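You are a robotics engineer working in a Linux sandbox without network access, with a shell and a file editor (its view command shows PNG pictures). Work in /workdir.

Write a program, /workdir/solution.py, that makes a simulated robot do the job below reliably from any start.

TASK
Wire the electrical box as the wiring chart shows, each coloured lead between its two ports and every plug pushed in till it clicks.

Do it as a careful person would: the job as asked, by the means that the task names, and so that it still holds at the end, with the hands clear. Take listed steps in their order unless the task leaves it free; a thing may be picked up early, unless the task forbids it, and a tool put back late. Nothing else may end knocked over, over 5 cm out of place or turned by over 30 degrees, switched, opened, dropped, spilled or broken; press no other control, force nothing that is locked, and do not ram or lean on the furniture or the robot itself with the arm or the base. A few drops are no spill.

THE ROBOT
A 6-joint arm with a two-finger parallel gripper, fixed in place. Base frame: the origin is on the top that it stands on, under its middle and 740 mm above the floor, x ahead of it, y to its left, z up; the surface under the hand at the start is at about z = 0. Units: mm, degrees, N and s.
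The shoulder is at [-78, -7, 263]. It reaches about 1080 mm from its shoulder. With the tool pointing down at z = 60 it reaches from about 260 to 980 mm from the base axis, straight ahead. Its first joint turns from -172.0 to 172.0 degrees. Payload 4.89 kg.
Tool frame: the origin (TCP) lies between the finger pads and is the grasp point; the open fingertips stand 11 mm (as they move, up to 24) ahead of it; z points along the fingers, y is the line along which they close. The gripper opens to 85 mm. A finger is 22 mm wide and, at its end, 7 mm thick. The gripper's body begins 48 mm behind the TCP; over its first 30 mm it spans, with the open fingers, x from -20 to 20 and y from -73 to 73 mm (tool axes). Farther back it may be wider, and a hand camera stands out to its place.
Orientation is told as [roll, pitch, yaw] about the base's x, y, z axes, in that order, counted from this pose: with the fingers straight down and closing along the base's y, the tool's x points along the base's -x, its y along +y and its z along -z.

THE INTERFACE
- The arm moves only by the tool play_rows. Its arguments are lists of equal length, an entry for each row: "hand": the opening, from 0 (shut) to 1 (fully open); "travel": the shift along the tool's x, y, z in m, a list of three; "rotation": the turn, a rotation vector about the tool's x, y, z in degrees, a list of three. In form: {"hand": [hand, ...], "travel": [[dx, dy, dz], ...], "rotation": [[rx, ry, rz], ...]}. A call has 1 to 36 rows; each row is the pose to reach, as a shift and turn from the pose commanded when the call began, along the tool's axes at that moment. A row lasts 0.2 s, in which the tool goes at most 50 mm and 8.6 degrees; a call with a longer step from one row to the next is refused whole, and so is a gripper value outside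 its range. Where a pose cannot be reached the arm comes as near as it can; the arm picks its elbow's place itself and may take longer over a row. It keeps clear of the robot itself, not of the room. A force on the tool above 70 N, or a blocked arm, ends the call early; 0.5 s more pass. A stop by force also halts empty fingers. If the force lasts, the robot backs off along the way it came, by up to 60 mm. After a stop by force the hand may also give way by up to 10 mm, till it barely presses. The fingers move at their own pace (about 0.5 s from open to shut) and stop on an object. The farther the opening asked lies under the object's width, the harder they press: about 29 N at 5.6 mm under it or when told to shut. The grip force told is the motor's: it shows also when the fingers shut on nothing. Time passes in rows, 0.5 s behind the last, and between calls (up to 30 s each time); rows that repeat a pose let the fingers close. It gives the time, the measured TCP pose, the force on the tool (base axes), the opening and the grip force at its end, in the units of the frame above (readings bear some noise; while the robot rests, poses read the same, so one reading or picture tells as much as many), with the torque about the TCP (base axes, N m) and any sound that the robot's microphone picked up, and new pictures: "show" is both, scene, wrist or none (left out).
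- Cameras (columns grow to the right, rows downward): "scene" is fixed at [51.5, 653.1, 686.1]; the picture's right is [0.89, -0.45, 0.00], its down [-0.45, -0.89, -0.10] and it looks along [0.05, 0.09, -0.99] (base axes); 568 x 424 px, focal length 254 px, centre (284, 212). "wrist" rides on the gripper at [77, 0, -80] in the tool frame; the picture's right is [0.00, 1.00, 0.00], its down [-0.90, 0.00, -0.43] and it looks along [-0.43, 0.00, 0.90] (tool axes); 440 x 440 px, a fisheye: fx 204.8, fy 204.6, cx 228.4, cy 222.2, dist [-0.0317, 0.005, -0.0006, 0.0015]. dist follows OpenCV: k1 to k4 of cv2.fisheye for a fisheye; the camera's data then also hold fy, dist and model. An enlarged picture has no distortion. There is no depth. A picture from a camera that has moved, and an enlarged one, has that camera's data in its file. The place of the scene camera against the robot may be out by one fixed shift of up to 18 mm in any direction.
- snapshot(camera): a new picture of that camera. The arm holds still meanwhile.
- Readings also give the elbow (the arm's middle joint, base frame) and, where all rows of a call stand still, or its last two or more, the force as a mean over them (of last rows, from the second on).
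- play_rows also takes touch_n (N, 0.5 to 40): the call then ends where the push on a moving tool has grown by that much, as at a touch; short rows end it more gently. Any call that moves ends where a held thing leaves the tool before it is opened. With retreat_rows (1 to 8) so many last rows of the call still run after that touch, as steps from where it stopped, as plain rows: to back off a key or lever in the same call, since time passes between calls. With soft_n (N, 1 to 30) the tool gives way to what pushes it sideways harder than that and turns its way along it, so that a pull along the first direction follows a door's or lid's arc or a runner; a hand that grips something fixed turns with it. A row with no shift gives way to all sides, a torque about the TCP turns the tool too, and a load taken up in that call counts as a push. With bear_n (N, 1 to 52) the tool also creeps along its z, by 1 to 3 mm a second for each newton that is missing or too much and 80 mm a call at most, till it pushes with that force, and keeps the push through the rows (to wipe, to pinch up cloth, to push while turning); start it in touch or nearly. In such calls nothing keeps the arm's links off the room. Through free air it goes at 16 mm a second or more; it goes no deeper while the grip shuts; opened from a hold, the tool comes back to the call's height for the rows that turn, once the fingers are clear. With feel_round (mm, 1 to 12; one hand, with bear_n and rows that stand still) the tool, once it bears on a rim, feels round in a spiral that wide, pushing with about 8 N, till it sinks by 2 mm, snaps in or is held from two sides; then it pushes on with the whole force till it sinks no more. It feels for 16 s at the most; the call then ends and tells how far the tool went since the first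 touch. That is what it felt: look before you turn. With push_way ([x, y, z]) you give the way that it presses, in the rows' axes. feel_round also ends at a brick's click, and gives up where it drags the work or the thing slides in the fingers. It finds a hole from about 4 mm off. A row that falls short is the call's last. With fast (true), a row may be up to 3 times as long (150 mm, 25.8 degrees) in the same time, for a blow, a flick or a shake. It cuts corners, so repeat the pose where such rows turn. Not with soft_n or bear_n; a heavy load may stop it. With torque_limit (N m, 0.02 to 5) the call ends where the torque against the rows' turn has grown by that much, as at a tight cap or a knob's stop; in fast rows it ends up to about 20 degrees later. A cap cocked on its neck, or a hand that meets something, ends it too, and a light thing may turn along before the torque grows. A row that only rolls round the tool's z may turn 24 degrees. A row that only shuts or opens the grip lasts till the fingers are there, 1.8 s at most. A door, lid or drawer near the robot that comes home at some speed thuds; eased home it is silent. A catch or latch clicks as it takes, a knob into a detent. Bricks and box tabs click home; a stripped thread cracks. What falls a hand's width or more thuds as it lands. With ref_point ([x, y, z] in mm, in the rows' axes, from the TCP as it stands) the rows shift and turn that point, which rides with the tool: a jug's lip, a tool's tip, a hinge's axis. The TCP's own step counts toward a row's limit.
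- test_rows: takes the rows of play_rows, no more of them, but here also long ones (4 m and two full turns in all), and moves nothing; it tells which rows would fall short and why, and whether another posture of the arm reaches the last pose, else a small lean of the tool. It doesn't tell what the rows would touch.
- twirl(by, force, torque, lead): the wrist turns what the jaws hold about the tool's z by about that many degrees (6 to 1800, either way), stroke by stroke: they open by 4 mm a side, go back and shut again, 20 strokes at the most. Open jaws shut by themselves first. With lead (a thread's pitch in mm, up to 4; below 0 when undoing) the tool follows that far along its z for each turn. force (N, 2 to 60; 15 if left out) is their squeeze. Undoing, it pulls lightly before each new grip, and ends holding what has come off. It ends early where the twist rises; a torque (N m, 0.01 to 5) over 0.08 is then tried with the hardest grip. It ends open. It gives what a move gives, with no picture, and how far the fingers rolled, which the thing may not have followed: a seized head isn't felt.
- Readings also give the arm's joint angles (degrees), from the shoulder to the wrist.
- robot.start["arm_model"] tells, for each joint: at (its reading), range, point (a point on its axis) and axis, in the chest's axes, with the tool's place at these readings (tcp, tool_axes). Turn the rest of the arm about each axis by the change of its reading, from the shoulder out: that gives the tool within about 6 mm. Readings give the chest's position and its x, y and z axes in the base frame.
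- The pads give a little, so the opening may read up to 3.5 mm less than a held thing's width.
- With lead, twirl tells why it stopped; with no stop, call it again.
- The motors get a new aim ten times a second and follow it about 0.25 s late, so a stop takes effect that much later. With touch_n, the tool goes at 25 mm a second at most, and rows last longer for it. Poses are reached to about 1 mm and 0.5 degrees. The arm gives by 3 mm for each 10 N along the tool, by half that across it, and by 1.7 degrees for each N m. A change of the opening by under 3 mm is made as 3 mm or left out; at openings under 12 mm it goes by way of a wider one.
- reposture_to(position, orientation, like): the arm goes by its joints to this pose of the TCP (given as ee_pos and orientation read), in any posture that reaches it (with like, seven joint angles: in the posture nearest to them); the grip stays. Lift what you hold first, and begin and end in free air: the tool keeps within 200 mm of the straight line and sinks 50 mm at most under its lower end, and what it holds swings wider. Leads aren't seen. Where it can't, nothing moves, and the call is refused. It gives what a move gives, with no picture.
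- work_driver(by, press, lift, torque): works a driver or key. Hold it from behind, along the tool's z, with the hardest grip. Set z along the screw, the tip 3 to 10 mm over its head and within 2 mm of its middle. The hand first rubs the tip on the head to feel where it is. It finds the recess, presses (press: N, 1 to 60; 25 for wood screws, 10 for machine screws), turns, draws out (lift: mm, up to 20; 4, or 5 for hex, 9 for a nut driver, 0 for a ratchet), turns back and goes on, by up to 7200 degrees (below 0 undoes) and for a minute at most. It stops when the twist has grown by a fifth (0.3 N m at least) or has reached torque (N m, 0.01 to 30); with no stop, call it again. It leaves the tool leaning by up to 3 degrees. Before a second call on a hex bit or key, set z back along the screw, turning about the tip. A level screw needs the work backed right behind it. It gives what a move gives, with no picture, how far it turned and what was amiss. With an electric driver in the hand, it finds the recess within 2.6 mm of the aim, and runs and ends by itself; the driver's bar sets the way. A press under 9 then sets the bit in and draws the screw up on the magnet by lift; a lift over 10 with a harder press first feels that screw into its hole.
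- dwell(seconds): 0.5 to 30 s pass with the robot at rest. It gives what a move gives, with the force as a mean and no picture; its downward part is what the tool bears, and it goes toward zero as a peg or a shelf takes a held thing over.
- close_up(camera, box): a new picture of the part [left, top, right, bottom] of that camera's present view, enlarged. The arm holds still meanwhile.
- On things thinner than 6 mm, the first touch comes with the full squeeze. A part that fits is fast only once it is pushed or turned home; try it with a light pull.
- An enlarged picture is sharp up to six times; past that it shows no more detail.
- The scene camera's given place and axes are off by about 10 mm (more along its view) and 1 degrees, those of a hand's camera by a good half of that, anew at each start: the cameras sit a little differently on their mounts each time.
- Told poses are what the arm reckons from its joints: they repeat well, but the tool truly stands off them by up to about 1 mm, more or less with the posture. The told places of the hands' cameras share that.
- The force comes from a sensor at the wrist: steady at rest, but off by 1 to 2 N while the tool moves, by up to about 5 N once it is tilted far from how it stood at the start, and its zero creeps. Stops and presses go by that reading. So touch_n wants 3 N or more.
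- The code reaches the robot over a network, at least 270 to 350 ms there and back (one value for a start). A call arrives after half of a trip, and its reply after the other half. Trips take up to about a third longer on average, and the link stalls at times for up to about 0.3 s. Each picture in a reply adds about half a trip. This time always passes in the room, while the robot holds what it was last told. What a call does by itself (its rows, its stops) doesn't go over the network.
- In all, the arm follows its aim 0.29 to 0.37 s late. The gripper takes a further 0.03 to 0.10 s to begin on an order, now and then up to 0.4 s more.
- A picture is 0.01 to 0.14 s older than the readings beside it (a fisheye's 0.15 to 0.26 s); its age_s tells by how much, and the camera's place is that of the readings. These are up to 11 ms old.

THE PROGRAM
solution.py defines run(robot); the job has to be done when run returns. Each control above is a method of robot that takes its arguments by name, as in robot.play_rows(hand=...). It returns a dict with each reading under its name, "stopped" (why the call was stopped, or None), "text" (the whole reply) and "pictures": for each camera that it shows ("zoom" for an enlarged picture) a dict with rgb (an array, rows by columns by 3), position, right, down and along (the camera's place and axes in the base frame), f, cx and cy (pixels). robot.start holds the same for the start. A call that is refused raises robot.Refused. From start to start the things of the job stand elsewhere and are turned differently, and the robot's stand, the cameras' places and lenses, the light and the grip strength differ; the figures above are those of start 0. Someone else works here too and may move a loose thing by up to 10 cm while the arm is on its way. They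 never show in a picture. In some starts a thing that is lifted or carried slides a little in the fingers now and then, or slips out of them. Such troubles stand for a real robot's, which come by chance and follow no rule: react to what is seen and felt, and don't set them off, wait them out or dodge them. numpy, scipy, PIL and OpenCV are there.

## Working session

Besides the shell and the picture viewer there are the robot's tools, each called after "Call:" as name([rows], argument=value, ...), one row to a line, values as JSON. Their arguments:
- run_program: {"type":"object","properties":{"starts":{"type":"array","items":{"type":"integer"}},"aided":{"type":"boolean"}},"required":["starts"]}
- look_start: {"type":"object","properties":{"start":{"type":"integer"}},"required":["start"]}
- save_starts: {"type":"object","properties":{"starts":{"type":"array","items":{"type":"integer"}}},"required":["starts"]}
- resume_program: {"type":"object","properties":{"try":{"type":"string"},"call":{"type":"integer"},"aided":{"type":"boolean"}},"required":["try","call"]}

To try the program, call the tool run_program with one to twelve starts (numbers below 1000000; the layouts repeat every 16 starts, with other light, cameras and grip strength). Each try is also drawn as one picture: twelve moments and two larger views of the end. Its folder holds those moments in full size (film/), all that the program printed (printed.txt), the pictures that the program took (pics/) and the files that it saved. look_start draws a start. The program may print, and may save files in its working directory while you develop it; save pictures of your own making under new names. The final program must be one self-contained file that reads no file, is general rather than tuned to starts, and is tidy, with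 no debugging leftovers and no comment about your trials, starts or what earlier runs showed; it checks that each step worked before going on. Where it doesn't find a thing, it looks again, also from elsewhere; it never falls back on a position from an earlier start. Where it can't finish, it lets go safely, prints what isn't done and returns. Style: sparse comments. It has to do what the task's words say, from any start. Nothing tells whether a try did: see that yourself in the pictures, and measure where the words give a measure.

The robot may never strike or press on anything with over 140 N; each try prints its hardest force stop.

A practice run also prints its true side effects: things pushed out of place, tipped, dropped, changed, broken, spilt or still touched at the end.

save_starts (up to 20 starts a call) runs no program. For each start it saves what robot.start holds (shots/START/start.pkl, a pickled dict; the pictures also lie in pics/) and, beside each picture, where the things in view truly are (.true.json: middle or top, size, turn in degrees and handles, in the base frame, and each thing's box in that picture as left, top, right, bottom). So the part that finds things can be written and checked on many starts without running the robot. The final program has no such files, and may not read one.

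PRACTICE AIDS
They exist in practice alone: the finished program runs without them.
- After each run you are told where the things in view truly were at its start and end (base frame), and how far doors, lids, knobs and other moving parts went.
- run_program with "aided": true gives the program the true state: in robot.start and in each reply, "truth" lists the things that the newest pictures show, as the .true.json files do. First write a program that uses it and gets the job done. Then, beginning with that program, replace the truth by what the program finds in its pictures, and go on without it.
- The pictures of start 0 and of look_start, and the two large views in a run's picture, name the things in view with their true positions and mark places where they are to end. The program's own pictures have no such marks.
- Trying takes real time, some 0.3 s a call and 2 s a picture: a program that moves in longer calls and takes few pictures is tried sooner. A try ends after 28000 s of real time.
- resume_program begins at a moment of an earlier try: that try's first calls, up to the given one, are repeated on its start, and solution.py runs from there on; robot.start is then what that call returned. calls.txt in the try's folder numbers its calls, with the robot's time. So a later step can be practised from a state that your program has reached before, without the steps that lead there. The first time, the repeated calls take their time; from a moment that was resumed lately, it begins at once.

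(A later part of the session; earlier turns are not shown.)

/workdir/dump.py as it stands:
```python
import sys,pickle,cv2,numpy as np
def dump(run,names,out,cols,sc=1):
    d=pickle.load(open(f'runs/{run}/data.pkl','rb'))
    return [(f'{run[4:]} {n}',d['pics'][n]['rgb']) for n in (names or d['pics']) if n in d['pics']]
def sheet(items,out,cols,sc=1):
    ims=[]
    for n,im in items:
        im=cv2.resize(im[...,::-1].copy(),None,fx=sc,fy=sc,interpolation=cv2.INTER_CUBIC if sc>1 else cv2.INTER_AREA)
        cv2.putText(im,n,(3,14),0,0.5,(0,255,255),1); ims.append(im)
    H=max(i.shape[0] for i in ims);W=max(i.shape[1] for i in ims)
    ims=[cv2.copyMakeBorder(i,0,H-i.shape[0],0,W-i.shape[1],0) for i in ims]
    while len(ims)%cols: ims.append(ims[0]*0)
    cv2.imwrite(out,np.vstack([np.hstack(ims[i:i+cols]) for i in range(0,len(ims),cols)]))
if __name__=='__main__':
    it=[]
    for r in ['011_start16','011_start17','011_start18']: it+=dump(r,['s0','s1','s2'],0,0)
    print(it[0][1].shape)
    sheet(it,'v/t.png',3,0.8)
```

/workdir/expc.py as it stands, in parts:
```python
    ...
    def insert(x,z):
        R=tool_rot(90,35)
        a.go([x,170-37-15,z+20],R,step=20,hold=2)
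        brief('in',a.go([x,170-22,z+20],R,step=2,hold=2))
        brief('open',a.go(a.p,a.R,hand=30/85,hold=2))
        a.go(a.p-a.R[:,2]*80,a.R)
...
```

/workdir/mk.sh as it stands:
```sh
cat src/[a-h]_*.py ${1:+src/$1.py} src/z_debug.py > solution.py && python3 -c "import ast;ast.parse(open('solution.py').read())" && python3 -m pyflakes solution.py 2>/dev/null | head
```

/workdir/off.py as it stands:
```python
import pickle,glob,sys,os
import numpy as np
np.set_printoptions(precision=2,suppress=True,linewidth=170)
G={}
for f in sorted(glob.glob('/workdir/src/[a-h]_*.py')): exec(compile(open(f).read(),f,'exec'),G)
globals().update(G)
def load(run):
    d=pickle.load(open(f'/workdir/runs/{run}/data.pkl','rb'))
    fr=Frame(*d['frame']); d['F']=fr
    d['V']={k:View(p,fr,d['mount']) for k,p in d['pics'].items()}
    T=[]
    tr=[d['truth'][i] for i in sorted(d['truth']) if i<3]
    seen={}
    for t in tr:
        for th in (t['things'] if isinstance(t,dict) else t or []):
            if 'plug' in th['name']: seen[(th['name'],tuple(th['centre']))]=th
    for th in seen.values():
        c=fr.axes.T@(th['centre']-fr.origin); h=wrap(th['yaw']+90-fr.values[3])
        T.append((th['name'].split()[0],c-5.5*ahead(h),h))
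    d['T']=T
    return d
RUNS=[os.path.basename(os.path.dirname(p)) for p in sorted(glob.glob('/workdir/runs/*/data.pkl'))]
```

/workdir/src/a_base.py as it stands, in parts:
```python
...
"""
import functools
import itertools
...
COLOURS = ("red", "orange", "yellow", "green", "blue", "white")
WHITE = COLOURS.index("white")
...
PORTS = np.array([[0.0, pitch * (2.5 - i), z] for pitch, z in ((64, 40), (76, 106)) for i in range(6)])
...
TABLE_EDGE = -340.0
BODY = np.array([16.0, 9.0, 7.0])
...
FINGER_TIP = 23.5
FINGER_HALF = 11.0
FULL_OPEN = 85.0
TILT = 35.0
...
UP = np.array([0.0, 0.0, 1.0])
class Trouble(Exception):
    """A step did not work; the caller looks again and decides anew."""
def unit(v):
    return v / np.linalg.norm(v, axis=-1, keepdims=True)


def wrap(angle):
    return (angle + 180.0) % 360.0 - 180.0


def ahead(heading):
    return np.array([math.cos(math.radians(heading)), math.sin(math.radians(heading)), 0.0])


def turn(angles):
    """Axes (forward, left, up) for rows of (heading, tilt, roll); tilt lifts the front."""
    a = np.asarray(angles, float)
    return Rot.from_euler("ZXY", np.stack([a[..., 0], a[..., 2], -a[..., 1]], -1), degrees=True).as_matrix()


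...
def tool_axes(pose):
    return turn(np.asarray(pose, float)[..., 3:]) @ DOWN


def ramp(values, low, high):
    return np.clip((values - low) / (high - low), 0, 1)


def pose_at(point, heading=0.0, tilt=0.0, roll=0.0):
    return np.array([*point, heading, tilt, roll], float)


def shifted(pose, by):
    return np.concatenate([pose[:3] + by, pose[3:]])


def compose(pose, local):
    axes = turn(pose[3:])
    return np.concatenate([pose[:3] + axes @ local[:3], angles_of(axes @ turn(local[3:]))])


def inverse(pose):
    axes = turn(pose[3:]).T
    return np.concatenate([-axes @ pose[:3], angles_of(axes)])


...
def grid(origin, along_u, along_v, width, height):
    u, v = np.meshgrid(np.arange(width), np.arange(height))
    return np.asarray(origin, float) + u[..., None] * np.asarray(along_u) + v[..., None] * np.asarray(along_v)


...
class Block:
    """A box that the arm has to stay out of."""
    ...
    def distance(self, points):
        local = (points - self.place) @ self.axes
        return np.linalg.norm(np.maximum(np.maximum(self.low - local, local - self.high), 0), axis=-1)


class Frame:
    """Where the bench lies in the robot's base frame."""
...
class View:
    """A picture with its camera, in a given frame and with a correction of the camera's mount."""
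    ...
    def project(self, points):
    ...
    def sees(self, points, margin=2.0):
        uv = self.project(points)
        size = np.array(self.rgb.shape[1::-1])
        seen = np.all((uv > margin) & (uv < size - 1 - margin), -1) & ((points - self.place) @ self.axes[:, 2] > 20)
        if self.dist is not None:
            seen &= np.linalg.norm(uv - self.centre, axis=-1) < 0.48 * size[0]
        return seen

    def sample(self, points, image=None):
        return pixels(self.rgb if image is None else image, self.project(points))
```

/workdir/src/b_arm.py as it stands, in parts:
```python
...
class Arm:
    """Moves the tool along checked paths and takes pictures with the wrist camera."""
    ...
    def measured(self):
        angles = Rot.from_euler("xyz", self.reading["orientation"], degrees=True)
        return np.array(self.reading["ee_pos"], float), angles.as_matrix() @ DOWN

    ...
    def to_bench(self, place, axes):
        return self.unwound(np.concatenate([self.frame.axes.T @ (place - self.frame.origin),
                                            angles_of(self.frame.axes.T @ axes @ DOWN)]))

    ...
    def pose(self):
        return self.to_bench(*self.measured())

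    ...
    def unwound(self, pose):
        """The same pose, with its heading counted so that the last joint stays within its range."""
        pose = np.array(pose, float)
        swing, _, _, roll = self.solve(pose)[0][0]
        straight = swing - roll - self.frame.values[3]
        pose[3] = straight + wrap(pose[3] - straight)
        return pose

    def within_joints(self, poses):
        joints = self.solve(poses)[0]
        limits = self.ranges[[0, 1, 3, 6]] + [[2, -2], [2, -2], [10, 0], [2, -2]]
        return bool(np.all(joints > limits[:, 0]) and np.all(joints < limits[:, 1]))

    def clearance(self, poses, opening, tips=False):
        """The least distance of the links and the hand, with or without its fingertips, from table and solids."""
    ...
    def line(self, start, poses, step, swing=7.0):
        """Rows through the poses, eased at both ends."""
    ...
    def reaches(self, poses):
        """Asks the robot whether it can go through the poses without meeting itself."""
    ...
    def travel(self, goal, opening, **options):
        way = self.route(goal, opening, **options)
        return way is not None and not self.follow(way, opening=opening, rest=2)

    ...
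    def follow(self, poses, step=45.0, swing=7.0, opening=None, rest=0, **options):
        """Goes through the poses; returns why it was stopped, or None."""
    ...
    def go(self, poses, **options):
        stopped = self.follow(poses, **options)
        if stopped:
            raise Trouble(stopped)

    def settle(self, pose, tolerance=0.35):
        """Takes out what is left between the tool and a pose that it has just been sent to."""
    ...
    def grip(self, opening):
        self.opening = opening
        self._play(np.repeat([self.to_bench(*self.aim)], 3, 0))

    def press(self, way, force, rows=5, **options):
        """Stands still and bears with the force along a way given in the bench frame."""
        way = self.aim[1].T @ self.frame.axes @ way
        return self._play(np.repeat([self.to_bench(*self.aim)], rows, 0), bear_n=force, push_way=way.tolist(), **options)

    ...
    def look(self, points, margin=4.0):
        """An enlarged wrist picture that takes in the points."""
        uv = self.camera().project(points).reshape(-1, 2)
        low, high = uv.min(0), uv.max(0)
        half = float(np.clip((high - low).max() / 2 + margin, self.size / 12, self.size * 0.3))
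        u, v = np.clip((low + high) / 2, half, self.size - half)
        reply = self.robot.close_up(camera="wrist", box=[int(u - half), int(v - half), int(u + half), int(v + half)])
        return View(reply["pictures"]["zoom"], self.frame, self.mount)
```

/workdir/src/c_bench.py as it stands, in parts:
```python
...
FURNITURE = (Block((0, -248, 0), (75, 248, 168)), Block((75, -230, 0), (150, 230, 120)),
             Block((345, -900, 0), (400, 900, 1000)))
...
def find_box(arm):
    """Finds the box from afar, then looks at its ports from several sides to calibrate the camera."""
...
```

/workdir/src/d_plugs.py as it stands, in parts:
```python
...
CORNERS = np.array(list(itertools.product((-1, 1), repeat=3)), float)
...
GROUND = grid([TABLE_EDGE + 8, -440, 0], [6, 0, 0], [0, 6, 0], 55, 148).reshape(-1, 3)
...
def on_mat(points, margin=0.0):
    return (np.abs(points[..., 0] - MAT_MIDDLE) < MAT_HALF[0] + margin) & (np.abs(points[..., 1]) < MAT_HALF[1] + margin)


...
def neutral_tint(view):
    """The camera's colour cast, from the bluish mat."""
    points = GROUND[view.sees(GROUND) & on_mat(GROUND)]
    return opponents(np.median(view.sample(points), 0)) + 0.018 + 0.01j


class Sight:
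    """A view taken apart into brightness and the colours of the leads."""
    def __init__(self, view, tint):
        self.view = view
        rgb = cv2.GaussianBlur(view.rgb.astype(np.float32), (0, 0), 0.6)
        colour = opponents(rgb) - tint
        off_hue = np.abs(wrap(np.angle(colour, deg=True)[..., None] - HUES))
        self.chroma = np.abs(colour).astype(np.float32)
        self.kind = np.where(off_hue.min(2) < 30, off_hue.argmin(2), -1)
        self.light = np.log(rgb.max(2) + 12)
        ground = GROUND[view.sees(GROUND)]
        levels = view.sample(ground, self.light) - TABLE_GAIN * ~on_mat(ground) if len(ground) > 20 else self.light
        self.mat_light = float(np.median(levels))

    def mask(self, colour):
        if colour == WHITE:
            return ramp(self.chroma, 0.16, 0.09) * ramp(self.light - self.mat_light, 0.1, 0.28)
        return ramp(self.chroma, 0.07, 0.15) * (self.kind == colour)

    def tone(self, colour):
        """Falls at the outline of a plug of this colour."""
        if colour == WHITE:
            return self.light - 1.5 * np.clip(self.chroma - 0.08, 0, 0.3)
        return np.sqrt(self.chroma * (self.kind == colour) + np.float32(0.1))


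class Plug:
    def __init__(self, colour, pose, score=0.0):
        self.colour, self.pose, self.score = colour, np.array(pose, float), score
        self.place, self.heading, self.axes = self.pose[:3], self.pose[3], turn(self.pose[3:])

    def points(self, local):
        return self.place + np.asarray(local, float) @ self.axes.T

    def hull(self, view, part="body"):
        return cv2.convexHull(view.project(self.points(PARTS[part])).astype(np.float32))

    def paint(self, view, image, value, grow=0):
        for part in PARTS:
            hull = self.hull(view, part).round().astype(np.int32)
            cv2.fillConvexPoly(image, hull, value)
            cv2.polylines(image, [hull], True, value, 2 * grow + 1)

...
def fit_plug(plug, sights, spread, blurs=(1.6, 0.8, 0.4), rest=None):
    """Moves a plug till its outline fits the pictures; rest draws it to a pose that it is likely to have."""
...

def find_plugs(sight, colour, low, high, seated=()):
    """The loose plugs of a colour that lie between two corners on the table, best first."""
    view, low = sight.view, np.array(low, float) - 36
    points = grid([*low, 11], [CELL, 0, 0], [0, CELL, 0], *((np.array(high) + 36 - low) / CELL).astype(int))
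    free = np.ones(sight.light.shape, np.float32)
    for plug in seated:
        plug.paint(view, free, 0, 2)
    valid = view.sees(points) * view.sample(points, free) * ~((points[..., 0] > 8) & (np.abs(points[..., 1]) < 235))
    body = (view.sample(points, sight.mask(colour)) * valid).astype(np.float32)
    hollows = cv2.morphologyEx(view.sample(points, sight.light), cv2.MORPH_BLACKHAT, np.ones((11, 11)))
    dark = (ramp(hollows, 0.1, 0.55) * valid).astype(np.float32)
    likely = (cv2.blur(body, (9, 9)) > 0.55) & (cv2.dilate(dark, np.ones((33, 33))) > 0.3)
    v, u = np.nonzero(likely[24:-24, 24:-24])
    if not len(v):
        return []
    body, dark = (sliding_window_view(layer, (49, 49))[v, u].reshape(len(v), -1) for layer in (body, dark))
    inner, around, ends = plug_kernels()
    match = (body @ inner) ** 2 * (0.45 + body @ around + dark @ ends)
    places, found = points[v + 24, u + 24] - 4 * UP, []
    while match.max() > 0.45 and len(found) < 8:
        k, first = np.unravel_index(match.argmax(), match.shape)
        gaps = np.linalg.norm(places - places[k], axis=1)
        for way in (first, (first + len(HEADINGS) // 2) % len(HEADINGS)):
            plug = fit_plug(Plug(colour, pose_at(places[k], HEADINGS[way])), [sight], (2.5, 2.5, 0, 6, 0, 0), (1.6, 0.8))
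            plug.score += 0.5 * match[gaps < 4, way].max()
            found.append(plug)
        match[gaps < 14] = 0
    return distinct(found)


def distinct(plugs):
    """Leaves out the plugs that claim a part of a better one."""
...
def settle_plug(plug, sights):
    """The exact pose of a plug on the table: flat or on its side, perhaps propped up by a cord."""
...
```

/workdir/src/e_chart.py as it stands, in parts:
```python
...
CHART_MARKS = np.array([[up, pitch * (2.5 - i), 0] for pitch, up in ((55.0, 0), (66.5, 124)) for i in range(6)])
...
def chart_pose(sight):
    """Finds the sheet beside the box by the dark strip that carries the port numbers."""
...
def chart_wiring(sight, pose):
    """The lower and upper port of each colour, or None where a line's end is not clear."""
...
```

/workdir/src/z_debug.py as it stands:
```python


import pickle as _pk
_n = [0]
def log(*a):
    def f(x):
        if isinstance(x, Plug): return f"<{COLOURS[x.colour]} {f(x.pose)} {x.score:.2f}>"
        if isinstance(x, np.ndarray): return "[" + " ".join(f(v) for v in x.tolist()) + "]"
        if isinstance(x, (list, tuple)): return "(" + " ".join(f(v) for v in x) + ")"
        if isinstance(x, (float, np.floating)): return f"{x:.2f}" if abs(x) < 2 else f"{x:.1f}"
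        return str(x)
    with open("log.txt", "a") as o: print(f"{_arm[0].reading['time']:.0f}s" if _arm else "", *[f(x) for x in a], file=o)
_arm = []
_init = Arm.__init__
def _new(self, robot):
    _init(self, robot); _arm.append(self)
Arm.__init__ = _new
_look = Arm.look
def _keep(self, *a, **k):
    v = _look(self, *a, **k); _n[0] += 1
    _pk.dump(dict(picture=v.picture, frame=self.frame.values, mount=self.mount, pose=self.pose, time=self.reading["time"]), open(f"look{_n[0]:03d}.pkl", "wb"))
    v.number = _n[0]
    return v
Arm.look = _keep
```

```bash
cd /workdir && cat >> off.py <<'E'
def look(run,n):
    d=pickle.load(open(glob.glob(f'/workdir/runs/{run}*')[0]+f'/look{n:03d}.pkl','rb')); v=View(d['picture'],Frame(*d['frame']),d['mount']); v.pose=d['pose']; v.time=d['time']; return v
def nlooks(run): return len(glob.glob(f'/workdir/runs/{run}*/look*.pkl'))
E
cat > t5.py <<'E'
from off import *
from dump import sheet
it=[]
for s in (24,27,29,30,35):
    r=f'013_start{s}'; tint=neutral_tint(look(r,10))
    for n in range(12,nlooks(r)+1):
        v=look(r,n); S=Sight(v,tint)
        p=chart_pose(S); w=chart_wiring(S,p); print(r,v.pose.round(),p,None if w is None else w.ravel())
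        A=turn(p[3:]); im=v.sample(grid(p[:3]+260*A[:,1]+240*A[:,0],-A[:,1],-A[:,0],520,370))
        for m in CHART_MARKS: cv2.circle(im,(int(260-m[1]),int(240-m[0])),9,(255,0,255))
        it.append((r+f' {n}',im))
sheet(it,'v/t.png',4,.7)
E
python3 t5.py
```

```text
013_start24 [-150. -200.  260.  -35.   45.    0.] [  31. -406.   95.   -8.   57.    0.] None
013_start24 [-170. -130.  229.  -45.   50.   -0.] [  29. -421.   95.   -9.   57.    0.] None
013_start24 [-201.  -60.  300.  -50.   45.   -0.] [  29.  -426.5   95.    -7.5   57.     0. ] None
013_start24 [-120. -270.  200.  -25.   55.    0.] [  27.  -466.5   95.    -3.    57.     0. ] None
013_start27 [-151. -200.  261.  -35.   45.    0.] [  67.  -483.5   95.   -18.    57.     0. ] None
013_start27 [-170. -130.  230.  -45.   50.    0.] [  65.5 -485.    95.   -18.5   57.     0. ] None
013_start27 [-201.  -60.  300.  -50.   45.    0.] [  98.5 -391.    95.   -16.5   57.     0. ] None
013_start27 [-120. -270.  200.  -25.   55.    0.] [  53.5 -520.5   95.   -18.    57.     0. ] None
013_start29 [-150. -200.  260.  -35.   45.    0.] [  82.  -479.5   95.    -6.    57.     0. ] None
013_start29 [-170. -130.  230.  -45.   50.    0.] [  82.  -479.5   95.    -6.    57.     0. ] [ 1  6  4 11  0  8  5  9  3  7  2 10]
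013_start30 [-150. -200.  261.  -35.   45.    0.] [  91.5 -489.    95.   -12.5   57.     0. ] None
013_start30 [-170. -130.  230.  -45.   50.    0.] [ 103.  -481.5   95.   -19.5   57.     0. ] None
013_start30 [-200.  -60.  301.  -50.   45.   -0.] [  91.  -488.5   95.   -12.5   57.     0. ] [ 1  6  4 11  0  8  5  9  3  7  2 10]
013_start35 [-150. -200.  260.  -35.   45.    0.] [ 164.5 -443.5   95.   -12.    57.     0. ] None
013_start35 [-169. -130.  230.  -45.   50.   -0.] [ 153. -498.   95.   -8.   57.    0.] None
013_start35 [-200.  -60.  301.  -50.   45.    0.] [ 156.5 -486.5   95.   -12.5   57.     0. ] None
013_start35 [-119. -270.  200.  -25.   55.   -0.] [ 157. -485.   95.  -13.   57.    0.] [ 1  6  4 11  0  8  5  9  3  7  2 10]
```

View /workdir/v/t.png

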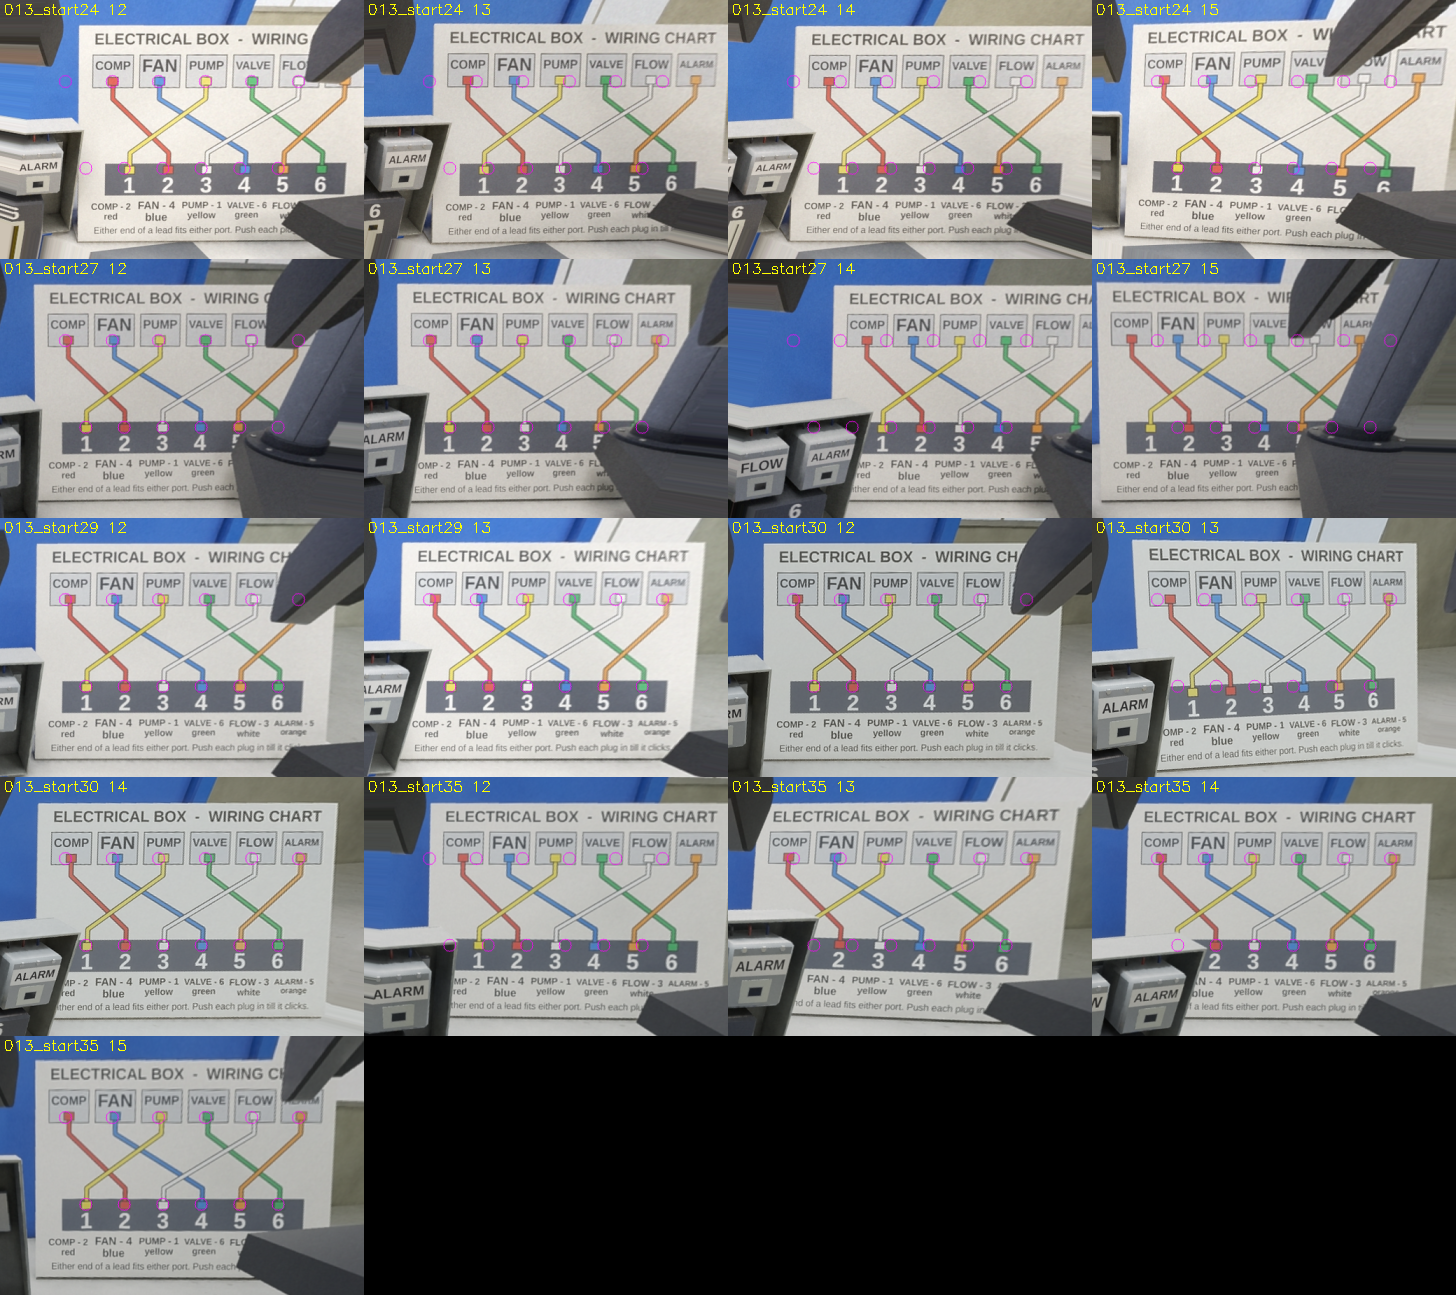

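```bash
cd /workdir && cat > src/e_chart.py <<'E'


# ---------------------------------------------------------------- the chart

CHART = np.array([95.0, -480.0, 95.0, -8.0, 58.0, 0.0])
CHART_MARKS = np.array([[up, pitch * (2.5 - i), 0] for pitch, up in ((55.0, 0), (66.0, 123)) for i in range(6)])
CHART_POSES = ((-130, -220, 330, -35, 55, 0), (-160, -150, 340, -40, 55, 0), (-150, -280, 230, -25, 60, 0),
               (-200, -60, 330, -50, 50, 0), (-60, -200, 380, -60, 50, 0))


def chart_pose(sight):
    """Finds the sheet beside the box by its dark strip of port numbers and the coloured ends of its lines."""
    edges = [((x, y), (step, 0)) for x, step in ((7, 1), (-37, -1)) for y in np.arange(-165, 166, 55)]
    edges += [((x, 172 * side), (0, side)) for x in (-4, -15, -26) for side in (-1, 1)]
    points, normals = (np.pad(part, ((0, 0), (0, 1))) for part in np.array(edges, float).transpose(1, 0, 2))
    painted = cv2.GaussianBlur(ramp(sight.chroma, 0.07, 0.15), (0, 0), 2.5)
    pose = CHART
    for spans, counts, reach in (((126, 84, 16), (43, 29, 17), 6.0), ((8, 8, 2), (9, 9, 9), 2.5)):
        moves = np.array(list(itertools.product(*(np.linspace(-s, s, n) for s, n in zip(spans, counts)))))
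        poses = pose + np.pad(np.insert(moves, 2, 0, 1), ((0, 0), (0, 2)))

        def sample(local, image):
            return sight.view.sample(poses[:, None, :3] + local @ turn(poses[:, 3:]).transpose(0, 2, 1), image)
        strip = np.tanh((sample(points + reach * normals, sight.light) - sample(points - reach * normals, sight.light)) / 0.5)
        marks = sample(CHART_MARKS, painted) - sample(CHART_MARKS + [16, 0, 0] * np.sign(CHART_MARKS[:, :1] - 60), painted)
        pose = poses[(np.clip(strip, 0, 1).mean(1) + marks.mean(1)).argmax()]
    return pose


def chart_wiring(sight, pose):
    """The lower and upper port of each colour, or None where more than one end in a row is unclear."""
    patch = grid([-4, -4, 0], [2, 0, 0], [0, 2, 0], 5, 5).reshape(-1, 3)
    points = pose[:3] + (CHART_MARKS[:, None] + patch) @ turn(pose[3:]).T
    light = sight.view.sample(points, sight.light)
    shares = np.array([sight.view.sample(points, sight.mask(colour)) for colour in range(WHITE)])
    white = (1 - shares.sum(0)) * (light > np.median(light) - 0.2)
    shares = (np.concatenate([shares, [white]]) * sight.view.sees(points)).mean(2)
    wiring = np.stack([linear_sum_assignment(-shares[:, row:row + 6])[1] + row for row in (0, 6)], 1)
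    return wiring if np.sort(np.take_along_axis(shares, wiring, 1), 0)[1].min() > 0.6 else None


def read_chart(arm, tint):
    corners = CHART[:3] + np.array([[x, y, 0] for x in (-110, 190) for y in (-250, 250)]) @ turn(CHART[3:]).T
    for pose in np.array(CHART_POSES, float):
        if arm.travel(pose, FULL_OPEN):
            sight = Sight(arm.look(corners), tint)
            place = chart_pose(sight)
            wiring = chart_wiring(sight, place)
            if wiring is not None:
                arm.solids = [*FURNITURE, Block((-108, -222, -200), (212, 220, 3), place)]
                return wiring
    raise Trouble("the chart could not be read")
E
sed -i 's/^CHART_ROOM = .*/CHART_ROOM = Block((-110, -260, -300), (230, 235, 3), (20, -480, 95, -5, 58, 0))/' src/c_bench.py
python3 t5.py | cut -c1-130
```

```text
013_start24 [-150. -200.  260.  -35.   45.    0.] [  21.  -466.    95.    -7.5   58.     0. ] [ 1  6  4 11  0  8  5  9  3  7  2 10
013_start24 [-170. -130.  229.  -45.   50.   -0.] [  23. -468.   95.   -8.   58.    0.] [ 1  6  4 11  0  8  5  9  3  7  2 10]
013_start24 [-201.  -60.  300.  -50.   45.   -0.] [  23. -468.   95.   -8.   58.    0.] [ 1  6  4 11  0  8  5  9  3  7  2 10]
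013_start24 [-120. -270.  200.  -25.   55.    0.] [  21.  -468.    95.    -7.5   58.     0. ] [ 1  6  4 11  0  8  5  9  3  7  2 10
013_start27 [-151. -200.  261.  -35.   45.    0.] [  67. -484.   95.  -18.   58.    0.] [ 1  6  4 11  0  8  5  9  3  7  2 10]
013_start27 [-170. -130.  230.  -45.   50.    0.] [  69.  -484.    95.   -16.5   58.     0. ] [ 1  6  4 11  0  8  5  9  3  7  2 10
013_start27 [-201.  -60.  300.  -50.   45.    0.] [  71.  -484.    95.   -17.5   58.     0. ] [ 1  6  4 11  0  8  5  9  3  7  2 10
013_start27 [-120. -270.  200.  -25.   55.    0.] [  67.  -484.    95.   -16.5   58.     0. ] [ 1  6  4 11  0  8  5  9  3  7  2 10
013_start29 [-150. -200.  260.  -35.   45.    0.] [  81.  -480.    95.    -5.5   58.     0. ] [ 1  6  4 11  0  8  5  9  3  7  2 10
013_start29 [-170. -130.  230.  -45.   50.    0.] [  83. -482.   95.   -6.   58.    0.] [ 1  6  4 11  0  8  5  9  3  7  2 10]
013_start30 [-150. -200.  261.  -35.   45.    0.] [  91. -490.   95.  -12.   58.    0.] [ 1  6  4 11  0  8  5  9  3  7  2 10]
013_start30 [-170. -130.  230.  -45.   50.    0.] [  93.  -492.    95.   -12.5   58.     0. ] [ 1  6  4 11  0  8  5  9  3  7  2 10
013_start30 [-200.  -60.  301.  -50.   45.   -0.] [  93.  -490.    95.   -12.5   58.     0. ] [ 1  6  4 11  0  8  5  9  3  7  2 10
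013_start35 [-150. -200.  260.  -35.   45.    0.] [ 157. -486.   95.  -13.   58.    0.] [ 1  6  4 11  0  8  5  9  3  7  2 10]
013_start35 [-169. -130.  230.  -45.   50.   -0.] [ 155. -484.   95.  -13.   58.    0.] [ 1  6  4 11  0  8  5  9  3  7  2 10]
013_start35 [-200.  -60.  301.  -50.   45.    0.] [ 157. -488.   95.  -13.   58.    0.] [ 1  6  4 11  2  8  5  9  3  7  0 10]
013_start35 [-119. -270.  200.  -25.   55.   -0.] [ 157.  -486.    95.   -13.5   58.     0. ] [ 1  6  4 11  0  8  5  9  3  7  2 10
```

```bash
cd /workdir && python3 - <<'E'
s=open('src/b_arm.py').read()
s=s.replace('''        return View(reply["pictures"]["zoom"], self.frame, self.mount)''','''        self.reading = reply
        self.aim = self.measured()
        return View(reply["pictures"]["zoom"], self.frame, self.mount)''')
s=s.replace('''"""An enlarged wrist picture that takes in the points."""''','''"""An enlarged wrist picture that takes in the points; the arm is at rest and free."""''')
open('src/b_arm.py','w').write(s)
s=open('src/d_plugs.py').read()
s=s.replace("def find_plugs(sight, colour, low, high, seated=()):","def find_plugs(sight, colour, low, high, seated, solids):")
s=s.replace('''    valid = view.sees(points) * view.sample(points, free) * ~((points[..., 0] > 8) & (np.abs(points[..., 1]) < 235))
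''','''    valid = view.sees(points) * view.sample(points, free) * np.all([solid.distance(points - [8, 0, 0]) > 0 for solid in solids], 0)
''')
s=s.replace('''        self.light = np.log(rgb.max(2) + 12)
''','''        self.light = np.log(rgb.max(2) + 12)
''')
s=s.replace('''    def tone(self, colour):''','''    def leads(self, points, hidden=()):
        """For each colour, how surely a lead shows at the points; white is told only from the dark mat."""
        shown = np.ones(self.light.shape, np.float32)
        for plug in hidden:
            plug.paint(self.view, shown, 0, 3)
        masks = np.array([self.view.sample(points, self.mask(colour) * shown) for colour in range(len(COLOURS))])
        masks[WHITE] *= on_mat(points, -6)
        return masks * self.view.sees(points)

    def tone(self, colour):''')
open('src/d_plugs.py','w').write(s)
E
cat > src/f_table.py <<'E'


# ---------------------------------------------------------------- the leads on the table, and where to take hold

MAP = grid([TABLE_EDGE, -480, 3], [1, 0, 0], [0, 1, 0], 340, 960)
GRASP_OPENING = 28.0


class Table:
    """The loose plugs, and a map of the cords, from pictures taken at one place above the mat."""

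    def __init__(self, sights, spans, wanted, seated, solids):
        found = [plug for sight, (low, high) in zip(sights, spans) for colour in np.flatnonzero(wanted)
                 for plug in find_plugs(sight, colour, (TABLE_EDGE + 5, low), (70, high), seated, solids)]
        found = [plug for plug in distinct(found) if plug.score > (0.6 if plug.colour == WHITE else 0.4)]
        self.plugs = [plug for colour, count in enumerate(wanted) for plug in [p for p in found if p.colour == colour][:count]]
        self.masks = np.max([sight.leads(MAP) for sight in sights], 0) > 0.5

    def crossings(self, colour):
        """How often other leads lie over this one."""
        own = self.masks[colour].astype(np.uint8)
        for plug in self.plugs:
            if plug.colour == colour:
                ends = (plug.points([[-12, 0, 0], [-27, 0, 0]]) - MAP[0, 0])[:, :2].round().astype(int)
                cv2.line(own, *map(tuple, ends), 1, 5)
        others = cv2.dilate(np.delete(self.masks, colour, 0).any(0).astype(np.uint8), np.ones((5, 5)))
        _, pieces, stats, _ = cv2.connectedComponentsWithStats(own)
        joined = cv2.connectedComponents(own | others)[1]
        groups = [joined[pieces == k][0] for k in np.flatnonzero(stats[:, 4] > 30)[1:]]
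        return len(groups) - len(set(groups))

    def litter(self, colour, start, end, width):
        """The area of other leads, in square centimetres, within a band on the table."""
        band = np.zeros(MAP.shape[:2], np.uint8)
        cv2.line(band, *(tuple((np.array(p[:2]) - MAP[0, 0, :2]).astype(int)) for p in (start, end)), 1, width)
        return float(np.delete(self.masks, colour, 0).any(0)[band > 0].sum()) / 100


class Grasp:
    """A way to take a plug: the tool's lean, its turn, how far forward, and how high the fingertips stay."""

    def __init__(self, tilt, roll, flip, along, low):
        self.lean, self.along, self.low = (flip, tilt, roll), along, low
        self.cost = (abs(tilt - TILT) / 40 + abs(roll) / 15 + flip / 400 + abs(along + 1.5) / 16 + low / 20)

    def pose(self, plug, level=False):
        """The tool in the plug's axes; with level, as it is once the pads have squared the plug up."""
        flip, tilt, roll = self.lean
        pose = pose_at((0, 0, 0), flip, tilt, 0 if level else roll)
        across, closing, along = tool_axes(pose).T
        height = self.low + FINGER_HALF * abs(across[2]) + 18 * abs(closing[2]) - plug.half_height
        return shifted(pose, [self.along, 0, height] + 0.1 * tilt * ahead(flip) - FINGER_TIP * along)

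    def obstruction(self, plug, around):
        """How much lies where the fingers would come down and close."""
        cords, bodies, cover = around
        pose = self.pose(plug, True)
        across, _, along = tool_axes(pose).T
        x, y = NEAR[..., 0], np.abs(NEAR[..., 1])

        def under(height):
            offset = np.stack([x, 0 * x, 0 * x + height - plug.half_height], -1) - pose[:3]
            return (np.abs(offset @ across) < FINGER_HALF + 1.5) & (offset @ along < FINGER_TIP + 0.5)
        swept = (y > plug.half_width) & (y < GRASP_OPENING / 2 + 9)
        low, high = under(4.2) * (self.low < 4.2), under(8) | under(13)
        return float(np.sum(swept * (cords * (low / 12 + high / 250) + bodies * high / 8) + cover * high / 15))


NEAR = grid([-45, -30, 0], [1, 0, 0], [0, 1, 0], 91, 61)
GRASPS = [Grasp(tilt, 0, 0, along, low) for tilt in (35, 29, 41) for along in (-1.5, -6) for low in (1.5, 5.2)]
GRASPS += [Grasp(*values) for values in itertools.product((15, 0, -15, -30), (0, -10, 10, -20, 20), (0, 180), (0, -13, 13), (1.5, 5.2))]


def surroundings(plug, sight, others):
    """Maps round a plug, in its axes: cords beside it, other plugs beside it, and cords over it."""
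    ground = plug.place * [1, 1, 0] + NEAR @ turn([plug.heading, 0, 0]).T
    cords = sight.leads(ground + 3 * UP, [plug]).max(0)
    bodies = cv2.morphologyEx(sight.leads(ground + 11 * UP, [plug]).max(0), cv2.MORPH_OPEN, np.ones((10, 10)))
    for other in others:
        local = (ground + other.place[2] * UP - other.place) @ other.axes
        bodies = np.maximum(bodies, (np.abs(local[..., 0] - 2) < 24) & (np.abs(local[..., 1]) < BODY[1]))
    on_top = sight.leads(ground + (plug.place[2] + plug.half_height + 2) * UP)
    strange = np.delete(on_top, plug.colour, 0).max(0) * (on_top[plug.colour] < 0.3)
    return cords, bodies, cv2.erode(strange, np.ones((2, 2))) * (np.abs(NEAR[..., 0]) < 15) * (np.abs(NEAR[..., 1]) < 6)
E
cat > src/g_job.py <<'E'


# ---------------------------------------------------------------- the job

SEATED = -16.5
LINED_UP = -44.0
HANG = 400.0
SURVEY_POSES = ((-93, 0, 350, 0, 0, 0), (-130, 90, 330, 15, 0, 0), (-130, -90, 300, -15, 0, 0))


def plug_at(port, depth):
    return pose_at(PORTS[port] + [depth, 0, 0])


class Job:
    def __init__(self, arm):
        self.arm = arm
        self.seated = {}
        self.failures = collections.Counter()
        self.grip = None
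        find_box(arm)
        if not any(arm.travel(np.array(pose, float), FULL_OPEN) for pose in SURVEY_POSES):
            raise Trouble("there is no way to a place above the mat")
        self.tint = neutral_tint(arm.look(GROUND))
        self.wiring = read_chart(arm, self.tint)
        self.furniture = list(arm.solids)
        log("chart", self.wiring.ravel(), arm.solids[-1].place)

    def look(self, points, margin=4.0):
        return Sight(self.arm.look(points, margin), self.tint)

    def open_ports(self, colour):
        return [port for port in self.wiring[colour] if port not in self.seated]

    def note(self, port, plug):
        """Records a plug as seated in a port, or with None that the port is empty."""
        self.seated.pop(port, None)
        if plug is not None:
            self.seated[port] = plug
        self.arm.solids = self.furniture + [Block((-30, -9, -7), (16, 9, 7), plug.pose) for plug in self.seated.values()]

    def survey(self, vantage):
        for k in range(len(SURVEY_POSES)):
            if self.arm.travel(np.array(SURVEY_POSES[(vantage + k) % len(SURVEY_POSES)], float), FULL_OPEN):
                break
        else:
            raise Trouble("there is no way to a place above the mat")
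        reach = 470 if vantage == 0 else 540
        spans = [(135, reach), (-165, 165), (-reach, -135)]
        self.sights = [self.look(np.array([[x, y, 0] for x in (TABLE_EDGE, 50) for y in span])) for span in spans]
        wanted = [len(self.open_ports(colour)) for colour in range(len(COLOURS))]
        self.table = Table(self.sights, spans, wanted, list(self.seated.values()), self.furniture)
        log("survey", self.sights[0].view.number, *self.table.plugs)

    def landing(self, colour, port):
        """The cost of the freest place to lay a lead's loose end in front of a port, and its y."""
        y = PORTS[port, 1]
        return min((self.table.litter(colour, (-230, at), (-150, at), 80) + 0.5 * self.table.litter(colour, (-150, at), (-60, y), 30)
                    + abs(at - 1.45 * y) / 40, at) for at in np.clip(y + np.arange(-100, 101, 20), -240, 240))

    def grasps(self, plug, sight, port):
        """The clear grasps of a plug with their costs, best first; one that needs a second pick costs more."""
        others = [other for other in self.table.plugs if np.linalg.norm(other.place - plug.place) > 14]
        around = surroundings(plug, sight, others)
        rated = [(grasp.cost + grasp.obstruction(plug, around) + 2.0 * (plug.on_side or grasp.lean[1] < 25), grasp) for grasp in GRASPS]
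        for cost, grasp in sorted(rated, key=lambda pair: pair[0]):
            pose = compose(plug.upright, grasp.pose(plug))
            if self.arm.within_joints([pose, shifted(pose, 45 * UP)]) and self.arm.clearance(pose, GRASP_OPENING) > 8:
                yield cost, grasp

    def choose(self):
        """The next plug and its port. The lower row comes first, since plugs above would be in the hand's way."""
        options = []
        for plug in self.table.plugs:
            ports = self.open_ports(plug.colour)
            sight = min(self.sights, key=lambda s: np.linalg.norm(s.view.project(plug.place) - len(s.light) / 2))
            cost = next(self.grasps(plug, sight, ports[0]), (30.0,))[0] + 3 * max(0, 0.8 - plug.score)
            cost += 2.0 * self.table.crossings(plug.colour) + 1.5 * self.failures[plug.colour] + 3.0 * self.failures[self.spot(plug)]
            if len(ports) == 2:
                cost += 0.3 * self.landing(plug.colour, ports[0])[0]
            options.append((cost + 100 * (ports[0] > 5), plug, ports[0]))
        log("costs", [(COLOURS[p.colour], c % 100, self.table.crossings(p.colour)) for c, p, _ in options])
        return min(options, key=lambda option: option[0], default=(0, None, None))[1:]

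    @staticmethod
    def spot(plug):
        return (plug.colour, *np.round(plug.place[:2] / 25))

    def examine(self, plug):
        """Looks at a plug from nearby."""
        inward = unit(np.array([-170, 0, 0]) - plug.place * [1, 1, 0] + 1e-3)
        views = itertools.product((0, 60, 120), (plug.heading, 0), (130, 190))
        if not any(self.arm.travel(pose_at(plug.place + inward * aside + UP * height - ahead(heading) * 10, heading, 10), GRASP_OPENING)
                   for aside, heading, height in views):
            raise Trouble("there is no way to look at the plug")
        sight = self.look(plug.place + CORNERS * [58, 58, 0])
        found = find_plugs(sight, plug.colour, plug.place[:2] - 25, plug.place[:2] + 25, list(self.seated.values()), self.furniture)
        found = [p for p in found if p.score > (0.7 if p.colour == WHITE else 0.45)]
        log("examine", sight.view.number, *found)
        if not found:
            raise Trouble("the plug is not where it was")
        return settle_plug(found[0], [sight]), sight

    def pick(self, plug, port):
        """Takes hold of a plug; returns it as it lay."""
        arm = self.arm
        plug, sight = self.examine(plug)
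        refused = set()
        for cost, grasp in self.grasps(plug, sight, port):
            pose = compose(plug.upright, grasp.pose(plug))
            if grasp.lean not in refused and arm.travel(shifted(pose, 45 * UP), GRASP_OPENING, then=[pose]):
                break
            refused.add(grasp.lean)
        else:
            raise Trouble("no grasp reaches the plug")
        nearer = self.look(plug.place + CORNERS * [30, 30, 7])
        again = fit_plug(plug, [nearer], (1.5, 1.5, 0, 2, 0, 0), (1.0, 0.35))
        if again.score < 0.55 * plug.score or np.linalg.norm(again.place - plug.place) > 5:
            raise Trouble("the plug has been moved")
        plug = settle_plug(plug, [sight, nearer])
        pose = compose(plug.upright, grasp.pose(plug))
        log("grasp", nearer.view.number, plug, again.score, cost, grasp.lean, grasp.along, grasp.low)
        arm.go([shifted(pose, 18 * UP)], step=15)
        arm.go([pose], step=5, touch_n=6)
        arm.grip(0)
        log("width", arm.width, arm.pose - arm.unwound(pose), arm.force)
        if abs(arm.width - 2 * plug.half_width) > 1.8:
            raise Trouble("the fingers did not close on the plug alone")
        self.grip = grasp.pose(plug, True)
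        return plug

    def move_plug(self, poses, **options):
        """Carries the held plug through poses of its own."""
        stopped = self.arm.follow([compose(pose, self.grip) for pose in poses], **options)
        if self.arm.width < 10:
            self.grip = None
            raise Trouble("the plug slipped out")
        return stopped

    def carry(self, plug, ways):
        """Carries the plug along the first of the ways that is clear."""
        arm = self.arm
        for way in ways:
            poses = [compose(pose, self.grip) for pose in way]
            if arm.clearance(arm.line(poses[0], poses[1:], 15.0), 18) > 4 and arm.reaches(poses):
                log("carry", *way)
                stopped = self.move_plug(way, step=30, rest=2)
                if stopped:
                    raise Trouble(stopped)
                return
        raise Trouble("there is no way to carry the plug")

    def hanging_ways(self, plug, lane, goal):
        """Ways that lift a loose lead clear of the others and lay its other end down in a lane."""
        lifted = shifted(plug.upright, 45 * UP)
        for inward, height in itertools.product((0.0, 0.4, 0.8), (HANG, HANG - 70)):
            middle = np.array([np.clip(plug.place[0], -200, -110), plug.place[1] * (1 - inward), 0])
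            at = lane * (1 - inward / 2)
            yield [lifted, pose_at(middle + height * UP, plug.heading * (1 - inward)), pose_at((-120, at, height)),
                   pose_at((-170, at, 210)), shifted(goal, [-60, 0, 40]), goal]

    def tethered_ways(self, plug, anchor, goal):
        """Ways from the table to a place in front of the box that keep the cord slack."""
        toward = (PORTS[anchor] + [-130, 0, 0] - plug.place) * [1, 1, 0]
        lifted = shifted(plug.upright, 25 * UP + 0.05 * toward)
        high = max(goal[2] + 40, 100)
        for share in (0.3, 0.7):
            yield [lifted, shifted(plug.upright, 90 * UP + share * toward), pose_at((min(goal[0], -120), goal[1], high)),
                   shifted(goal, [-35 * (goal[2] > 30), 0, 15]), goal]

    def suits(self, port):
        """Whether the hand, as it holds the plug, can push it home."""
        pose = compose(plug_at(port, SEATED), self.grip)
        across, _, along = tool_axes(pose).T
        front = pose[0] + FINGER_TIP * along[0] + FINGER_HALF * abs(across[0])
        return front < -1.5 and abs(wrap(pose[3])) < 20 and self.arm.within_joints(pose) and self.arm.clearance(pose, 18) > 4

    def check_grip(self, colour):
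        """Sees how the plug sits in the fingers; returns how far that moved its nose."""
        expected = Plug(colour, compose(self.arm.pose, inverse(self.grip)))
        sight = self.look(expected.points(CORNERS * [24, 16, 16]))
        expected = Plug(colour, compose(self.arm.pose, inverse(self.grip)))
        rest = expected.pose, np.array([2, 0.5, 1, 1, 2, 1])
        fits = [fit_plug(Plug(colour, expected.pose + [0, 0, 0, 0, tilt, 0]), [sight], (spread, 0.4, spread, 0.5, 2 * spread, 0.5),
                         (2.0, 1.0, 0.5, 0.3), rest) for tilt, spread in ((0, 1.0), (-10, 4.0), (10, 4.0))]
        held = max(fits, key=lambda fit: fit.score)
        log("held", sight.view.number, held.pose - expected.pose, [f.score for f in fits], self.arm.width)
        if held.score < 0.2:
            raise Trouble("the plug was not seen in the fingers")
        self.grip = compose(inverse(held.pose), self.arm.pose)
        return np.linalg.norm((held.points([26, 0, 0]) - expected.points([26, 0, 0]))[1:])

    def depth(self):
        return compose(self.arm.pose, inverse(self.grip))[0]

    def push_home(self, port):
        """Pushes the held plug in; true if it clicked."""
        arm = self.arm
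        arm.heard = ""
        stopped = self.move_plug([plug_at(port, SEATED + 3.5)], step=2.5, touch_n=13, rest=1)
        log("push", stopped, self.depth(), arm.force, arm.heard)
        if "snap" not in arm.heard and self.depth() > SEATED - 6:
            arm.press([1, 0, 0], 28)
            log("press", self.depth(), arm.force, arm.heard)
        return "snap" in arm.heard or self.depth() > SEATED - 1

    def insert(self, colour, port):
        for offset in ((0, 0), (0, 0), (0, 0.9), (0, -0.9), (0.9, 0), (-0.9, 0)):
            for _ in range(3):
                moved = self.check_grip(colour)
                if not self.suits(port):
                    raise Trouble("the plug has slid too far in the fingers")
                self.grip = shifted(self.grip, [0, *offset])
                near = plug_at(port, LINED_UP + 10 * (moved < 2))
                self.move_plug([near], step=8, rest=2)
                if moved < 2:
                    break
            self.arm.settle(compose(near, self.grip))
            if self.push_home(port):
                self.release()
                return
            self.move_plug([plug_at(port, LINED_UP)], step=6, rest=2)
        raise Trouble("the plug did not go in")

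    def release(self):
        """Opens the fingers where they are and draws them back."""
        arm = self.arm
        arm.grip(GRASP_OPENING)
        self.grip = None
        pose = arm.to_bench(*arm.aim)
        arm.follow([shifted(pose, -45 * tool_axes(pose)[:, 2])], step=15, rest=2)

    def lay_down(self, plug, place):
        """Sets the held plug on the table; one that lay on its side is rolled over."""
        pose = place.copy()
        pose[2] = BODY[2] + 0.5
        if plug.on_side:
            pose[2], pose[5] = 22.0, 52.0 * (-1) ** self.failures["side"]
            self.failures["side"] += 1
        while self.arm.clearance(compose(pose, self.grip), GRASP_OPENING) < 4:
            pose[2] += 2
        self.move_plug([shifted(pose, 12 * UP)], step=15)
        self.move_plug([pose], step=4, touch_n=4)
        self.release()

    def free_place(self, plug, anchor):
        """A place in easy reach with little else on it."""
        middle = plug.place[1] / 2 if anchor is None else PORTS[anchor, 1]
        places = itertools.product((-130, -160, -190), np.clip(middle + np.arange(-100, 101, 20), -220, 220))
        x, y = min(places, key=lambda p: self.table.litter(plug.colour, (p[0] - 25, p[1]), (p[0] + 10, p[1]), 70)
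                   + abs(p[0] + 160) / 100 + abs(p[1] - plug.place[1]) / 200)
        return pose_at((x, y, 30))

    def transfer(self, plug, port):
        anchor = next((other for other in self.wiring[plug.colour] if other in self.seated), None)
        plug = self.held = self.pick(plug, port)
        direct = not plug.on_side and self.suits(port)
        goal = plug_at(port, LINED_UP) if direct else self.free_place(plug, anchor)
        if anchor is not None:
            self.carry(plug, self.tethered_ways(plug, anchor, goal))
        else:
            self.carry(plug, self.hanging_ways(plug, self.landing(plug.colour, port)[1] if direct else goal[1], goal))
        if not direct:
            self.lay_down(plug, goal)
            return
        self.insert(plug.colour, port)
        home = Plug(plug.colour, plug_at(port, SEATED))
        sight = self.look(home.points(CORNERS * [26, 18, 16]))
        seen = fit_plug(home, [sight], (2.5, 0.3, 0.3, 0.5, 0.5, 0), (1.5, 0.7, 0.35))
        log("seated", sight.view.number, port, seen.pose - home.pose, seen.score)
        self.note(port, home)

    def recover(self):
        """Lays down what is still held and lifts the hand clear."""
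        arm = self.arm
        if self.grip is not None and arm.width > 10:
            now = compose(arm.pose, inverse(self.grip))
            place = now if now[2] < 25 else pose_at((min(now[0], -140), now[1], 30))
            try:
                self.move_plug([pose_at((place[0], place[1], now[2]), now[3]), place], step=25)
                self.lay_down(self.held, place)
            except Trouble:
                pass
        self.grip = None
        arm.grip(max(GRASP_OPENING, arm.width + 8))
        pose = arm.pose
        arm.follow([shifted(pose, -40 * tool_axes(pose)[:, 2])], step=20)

    def work(self):
        vantage = 0
        for _ in range(40):
            if len(self.seated) == len(PORTS):
                return
            plug = None
            try:
                self.survey(vantage)
                plug, port = self.choose()
                vantage = 0 if plug is not None else vantage + 1
                if plug is not None:
                    log("next", plug, port)
                    self.transfer(plug, port)
            except Trouble as trouble:
                log("TROUBLE", trouble)
                if plug is not None:
                    self.failures.update([plug.colour, self.spot(plug)])
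                self.recover()


def run(robot):
    arm = Arm(robot)
    job = Job(arm)
    job.work()
    arm.travel(np.array(SURVEY_POSES[0], float), FULL_OPEN)
    arm.look(PORTS, 20)
    print("seated", len(job.seated), dict(job.failures))
E
python3 - <<'E'
s=open('/workdir/src/d_plugs.py').read()
s=s.replace('''        self.place, self.heading, self.axes = self.pose[:3], self.pose[3], turn(self.pose[3:])
''','''        self.place, self.heading, self.axes = self.pose[:3], self.pose[3], turn(self.pose[3:])
        self.on_side = abs(self.pose[5]) > 45
        self.half_width, self.half_height = BODY[[2, 1]] if self.on_side else BODY[1:]
        propped = self.place[2] > self.half_height + 1.8 or abs(self.pose[4]) > 5
        height = max(self.place[2], self.half_height + BODY[0] * abs(self.axes[2, 0])) if propped else self.half_height
        self.upright = pose_at([*self.place[:2], height], wrap(self.heading), self.pose[4] * propped)
''')
open('/workdir/src/d_plugs.py','w').write(s)
s=open('/workdir/src/a_base.py').read()
s=s.replace("import functools","import collections\nimport functools")
open('/workdir/src/a_base.py','w').write(s)
E
sh mk.sh
```

```text
(no output)
```

```bash
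cd /workdir && python3 - <<'E'
s=open('src/e_chart.py').read()
s=s.replace('''    return wiring if np.sort(np.take_along_axis(shares, wiring, 1), 0)[1].min() > 0.6 else None
''','''    one_white = np.sort(shares[WHITE].reshape(2, 6))[:, -2].max() < 0.3
    return wiring if one_white and np.sort(np.take_along_axis(shares, wiring, 1), 0)[1].min() > 0.6 else None
''')
open('src/e_chart.py','w').write(s)
E
python3 t5.py | cut -c85-130 | sort | uniq -c; sh mk.sh
```

```text
      9      0. ] [ 1  6  4 11  0  8  5  9  3  7  2 10
      1 0.] None
      7 0.] [ 1  6  4 11  0  8  5  9  3  7  2 10]
```

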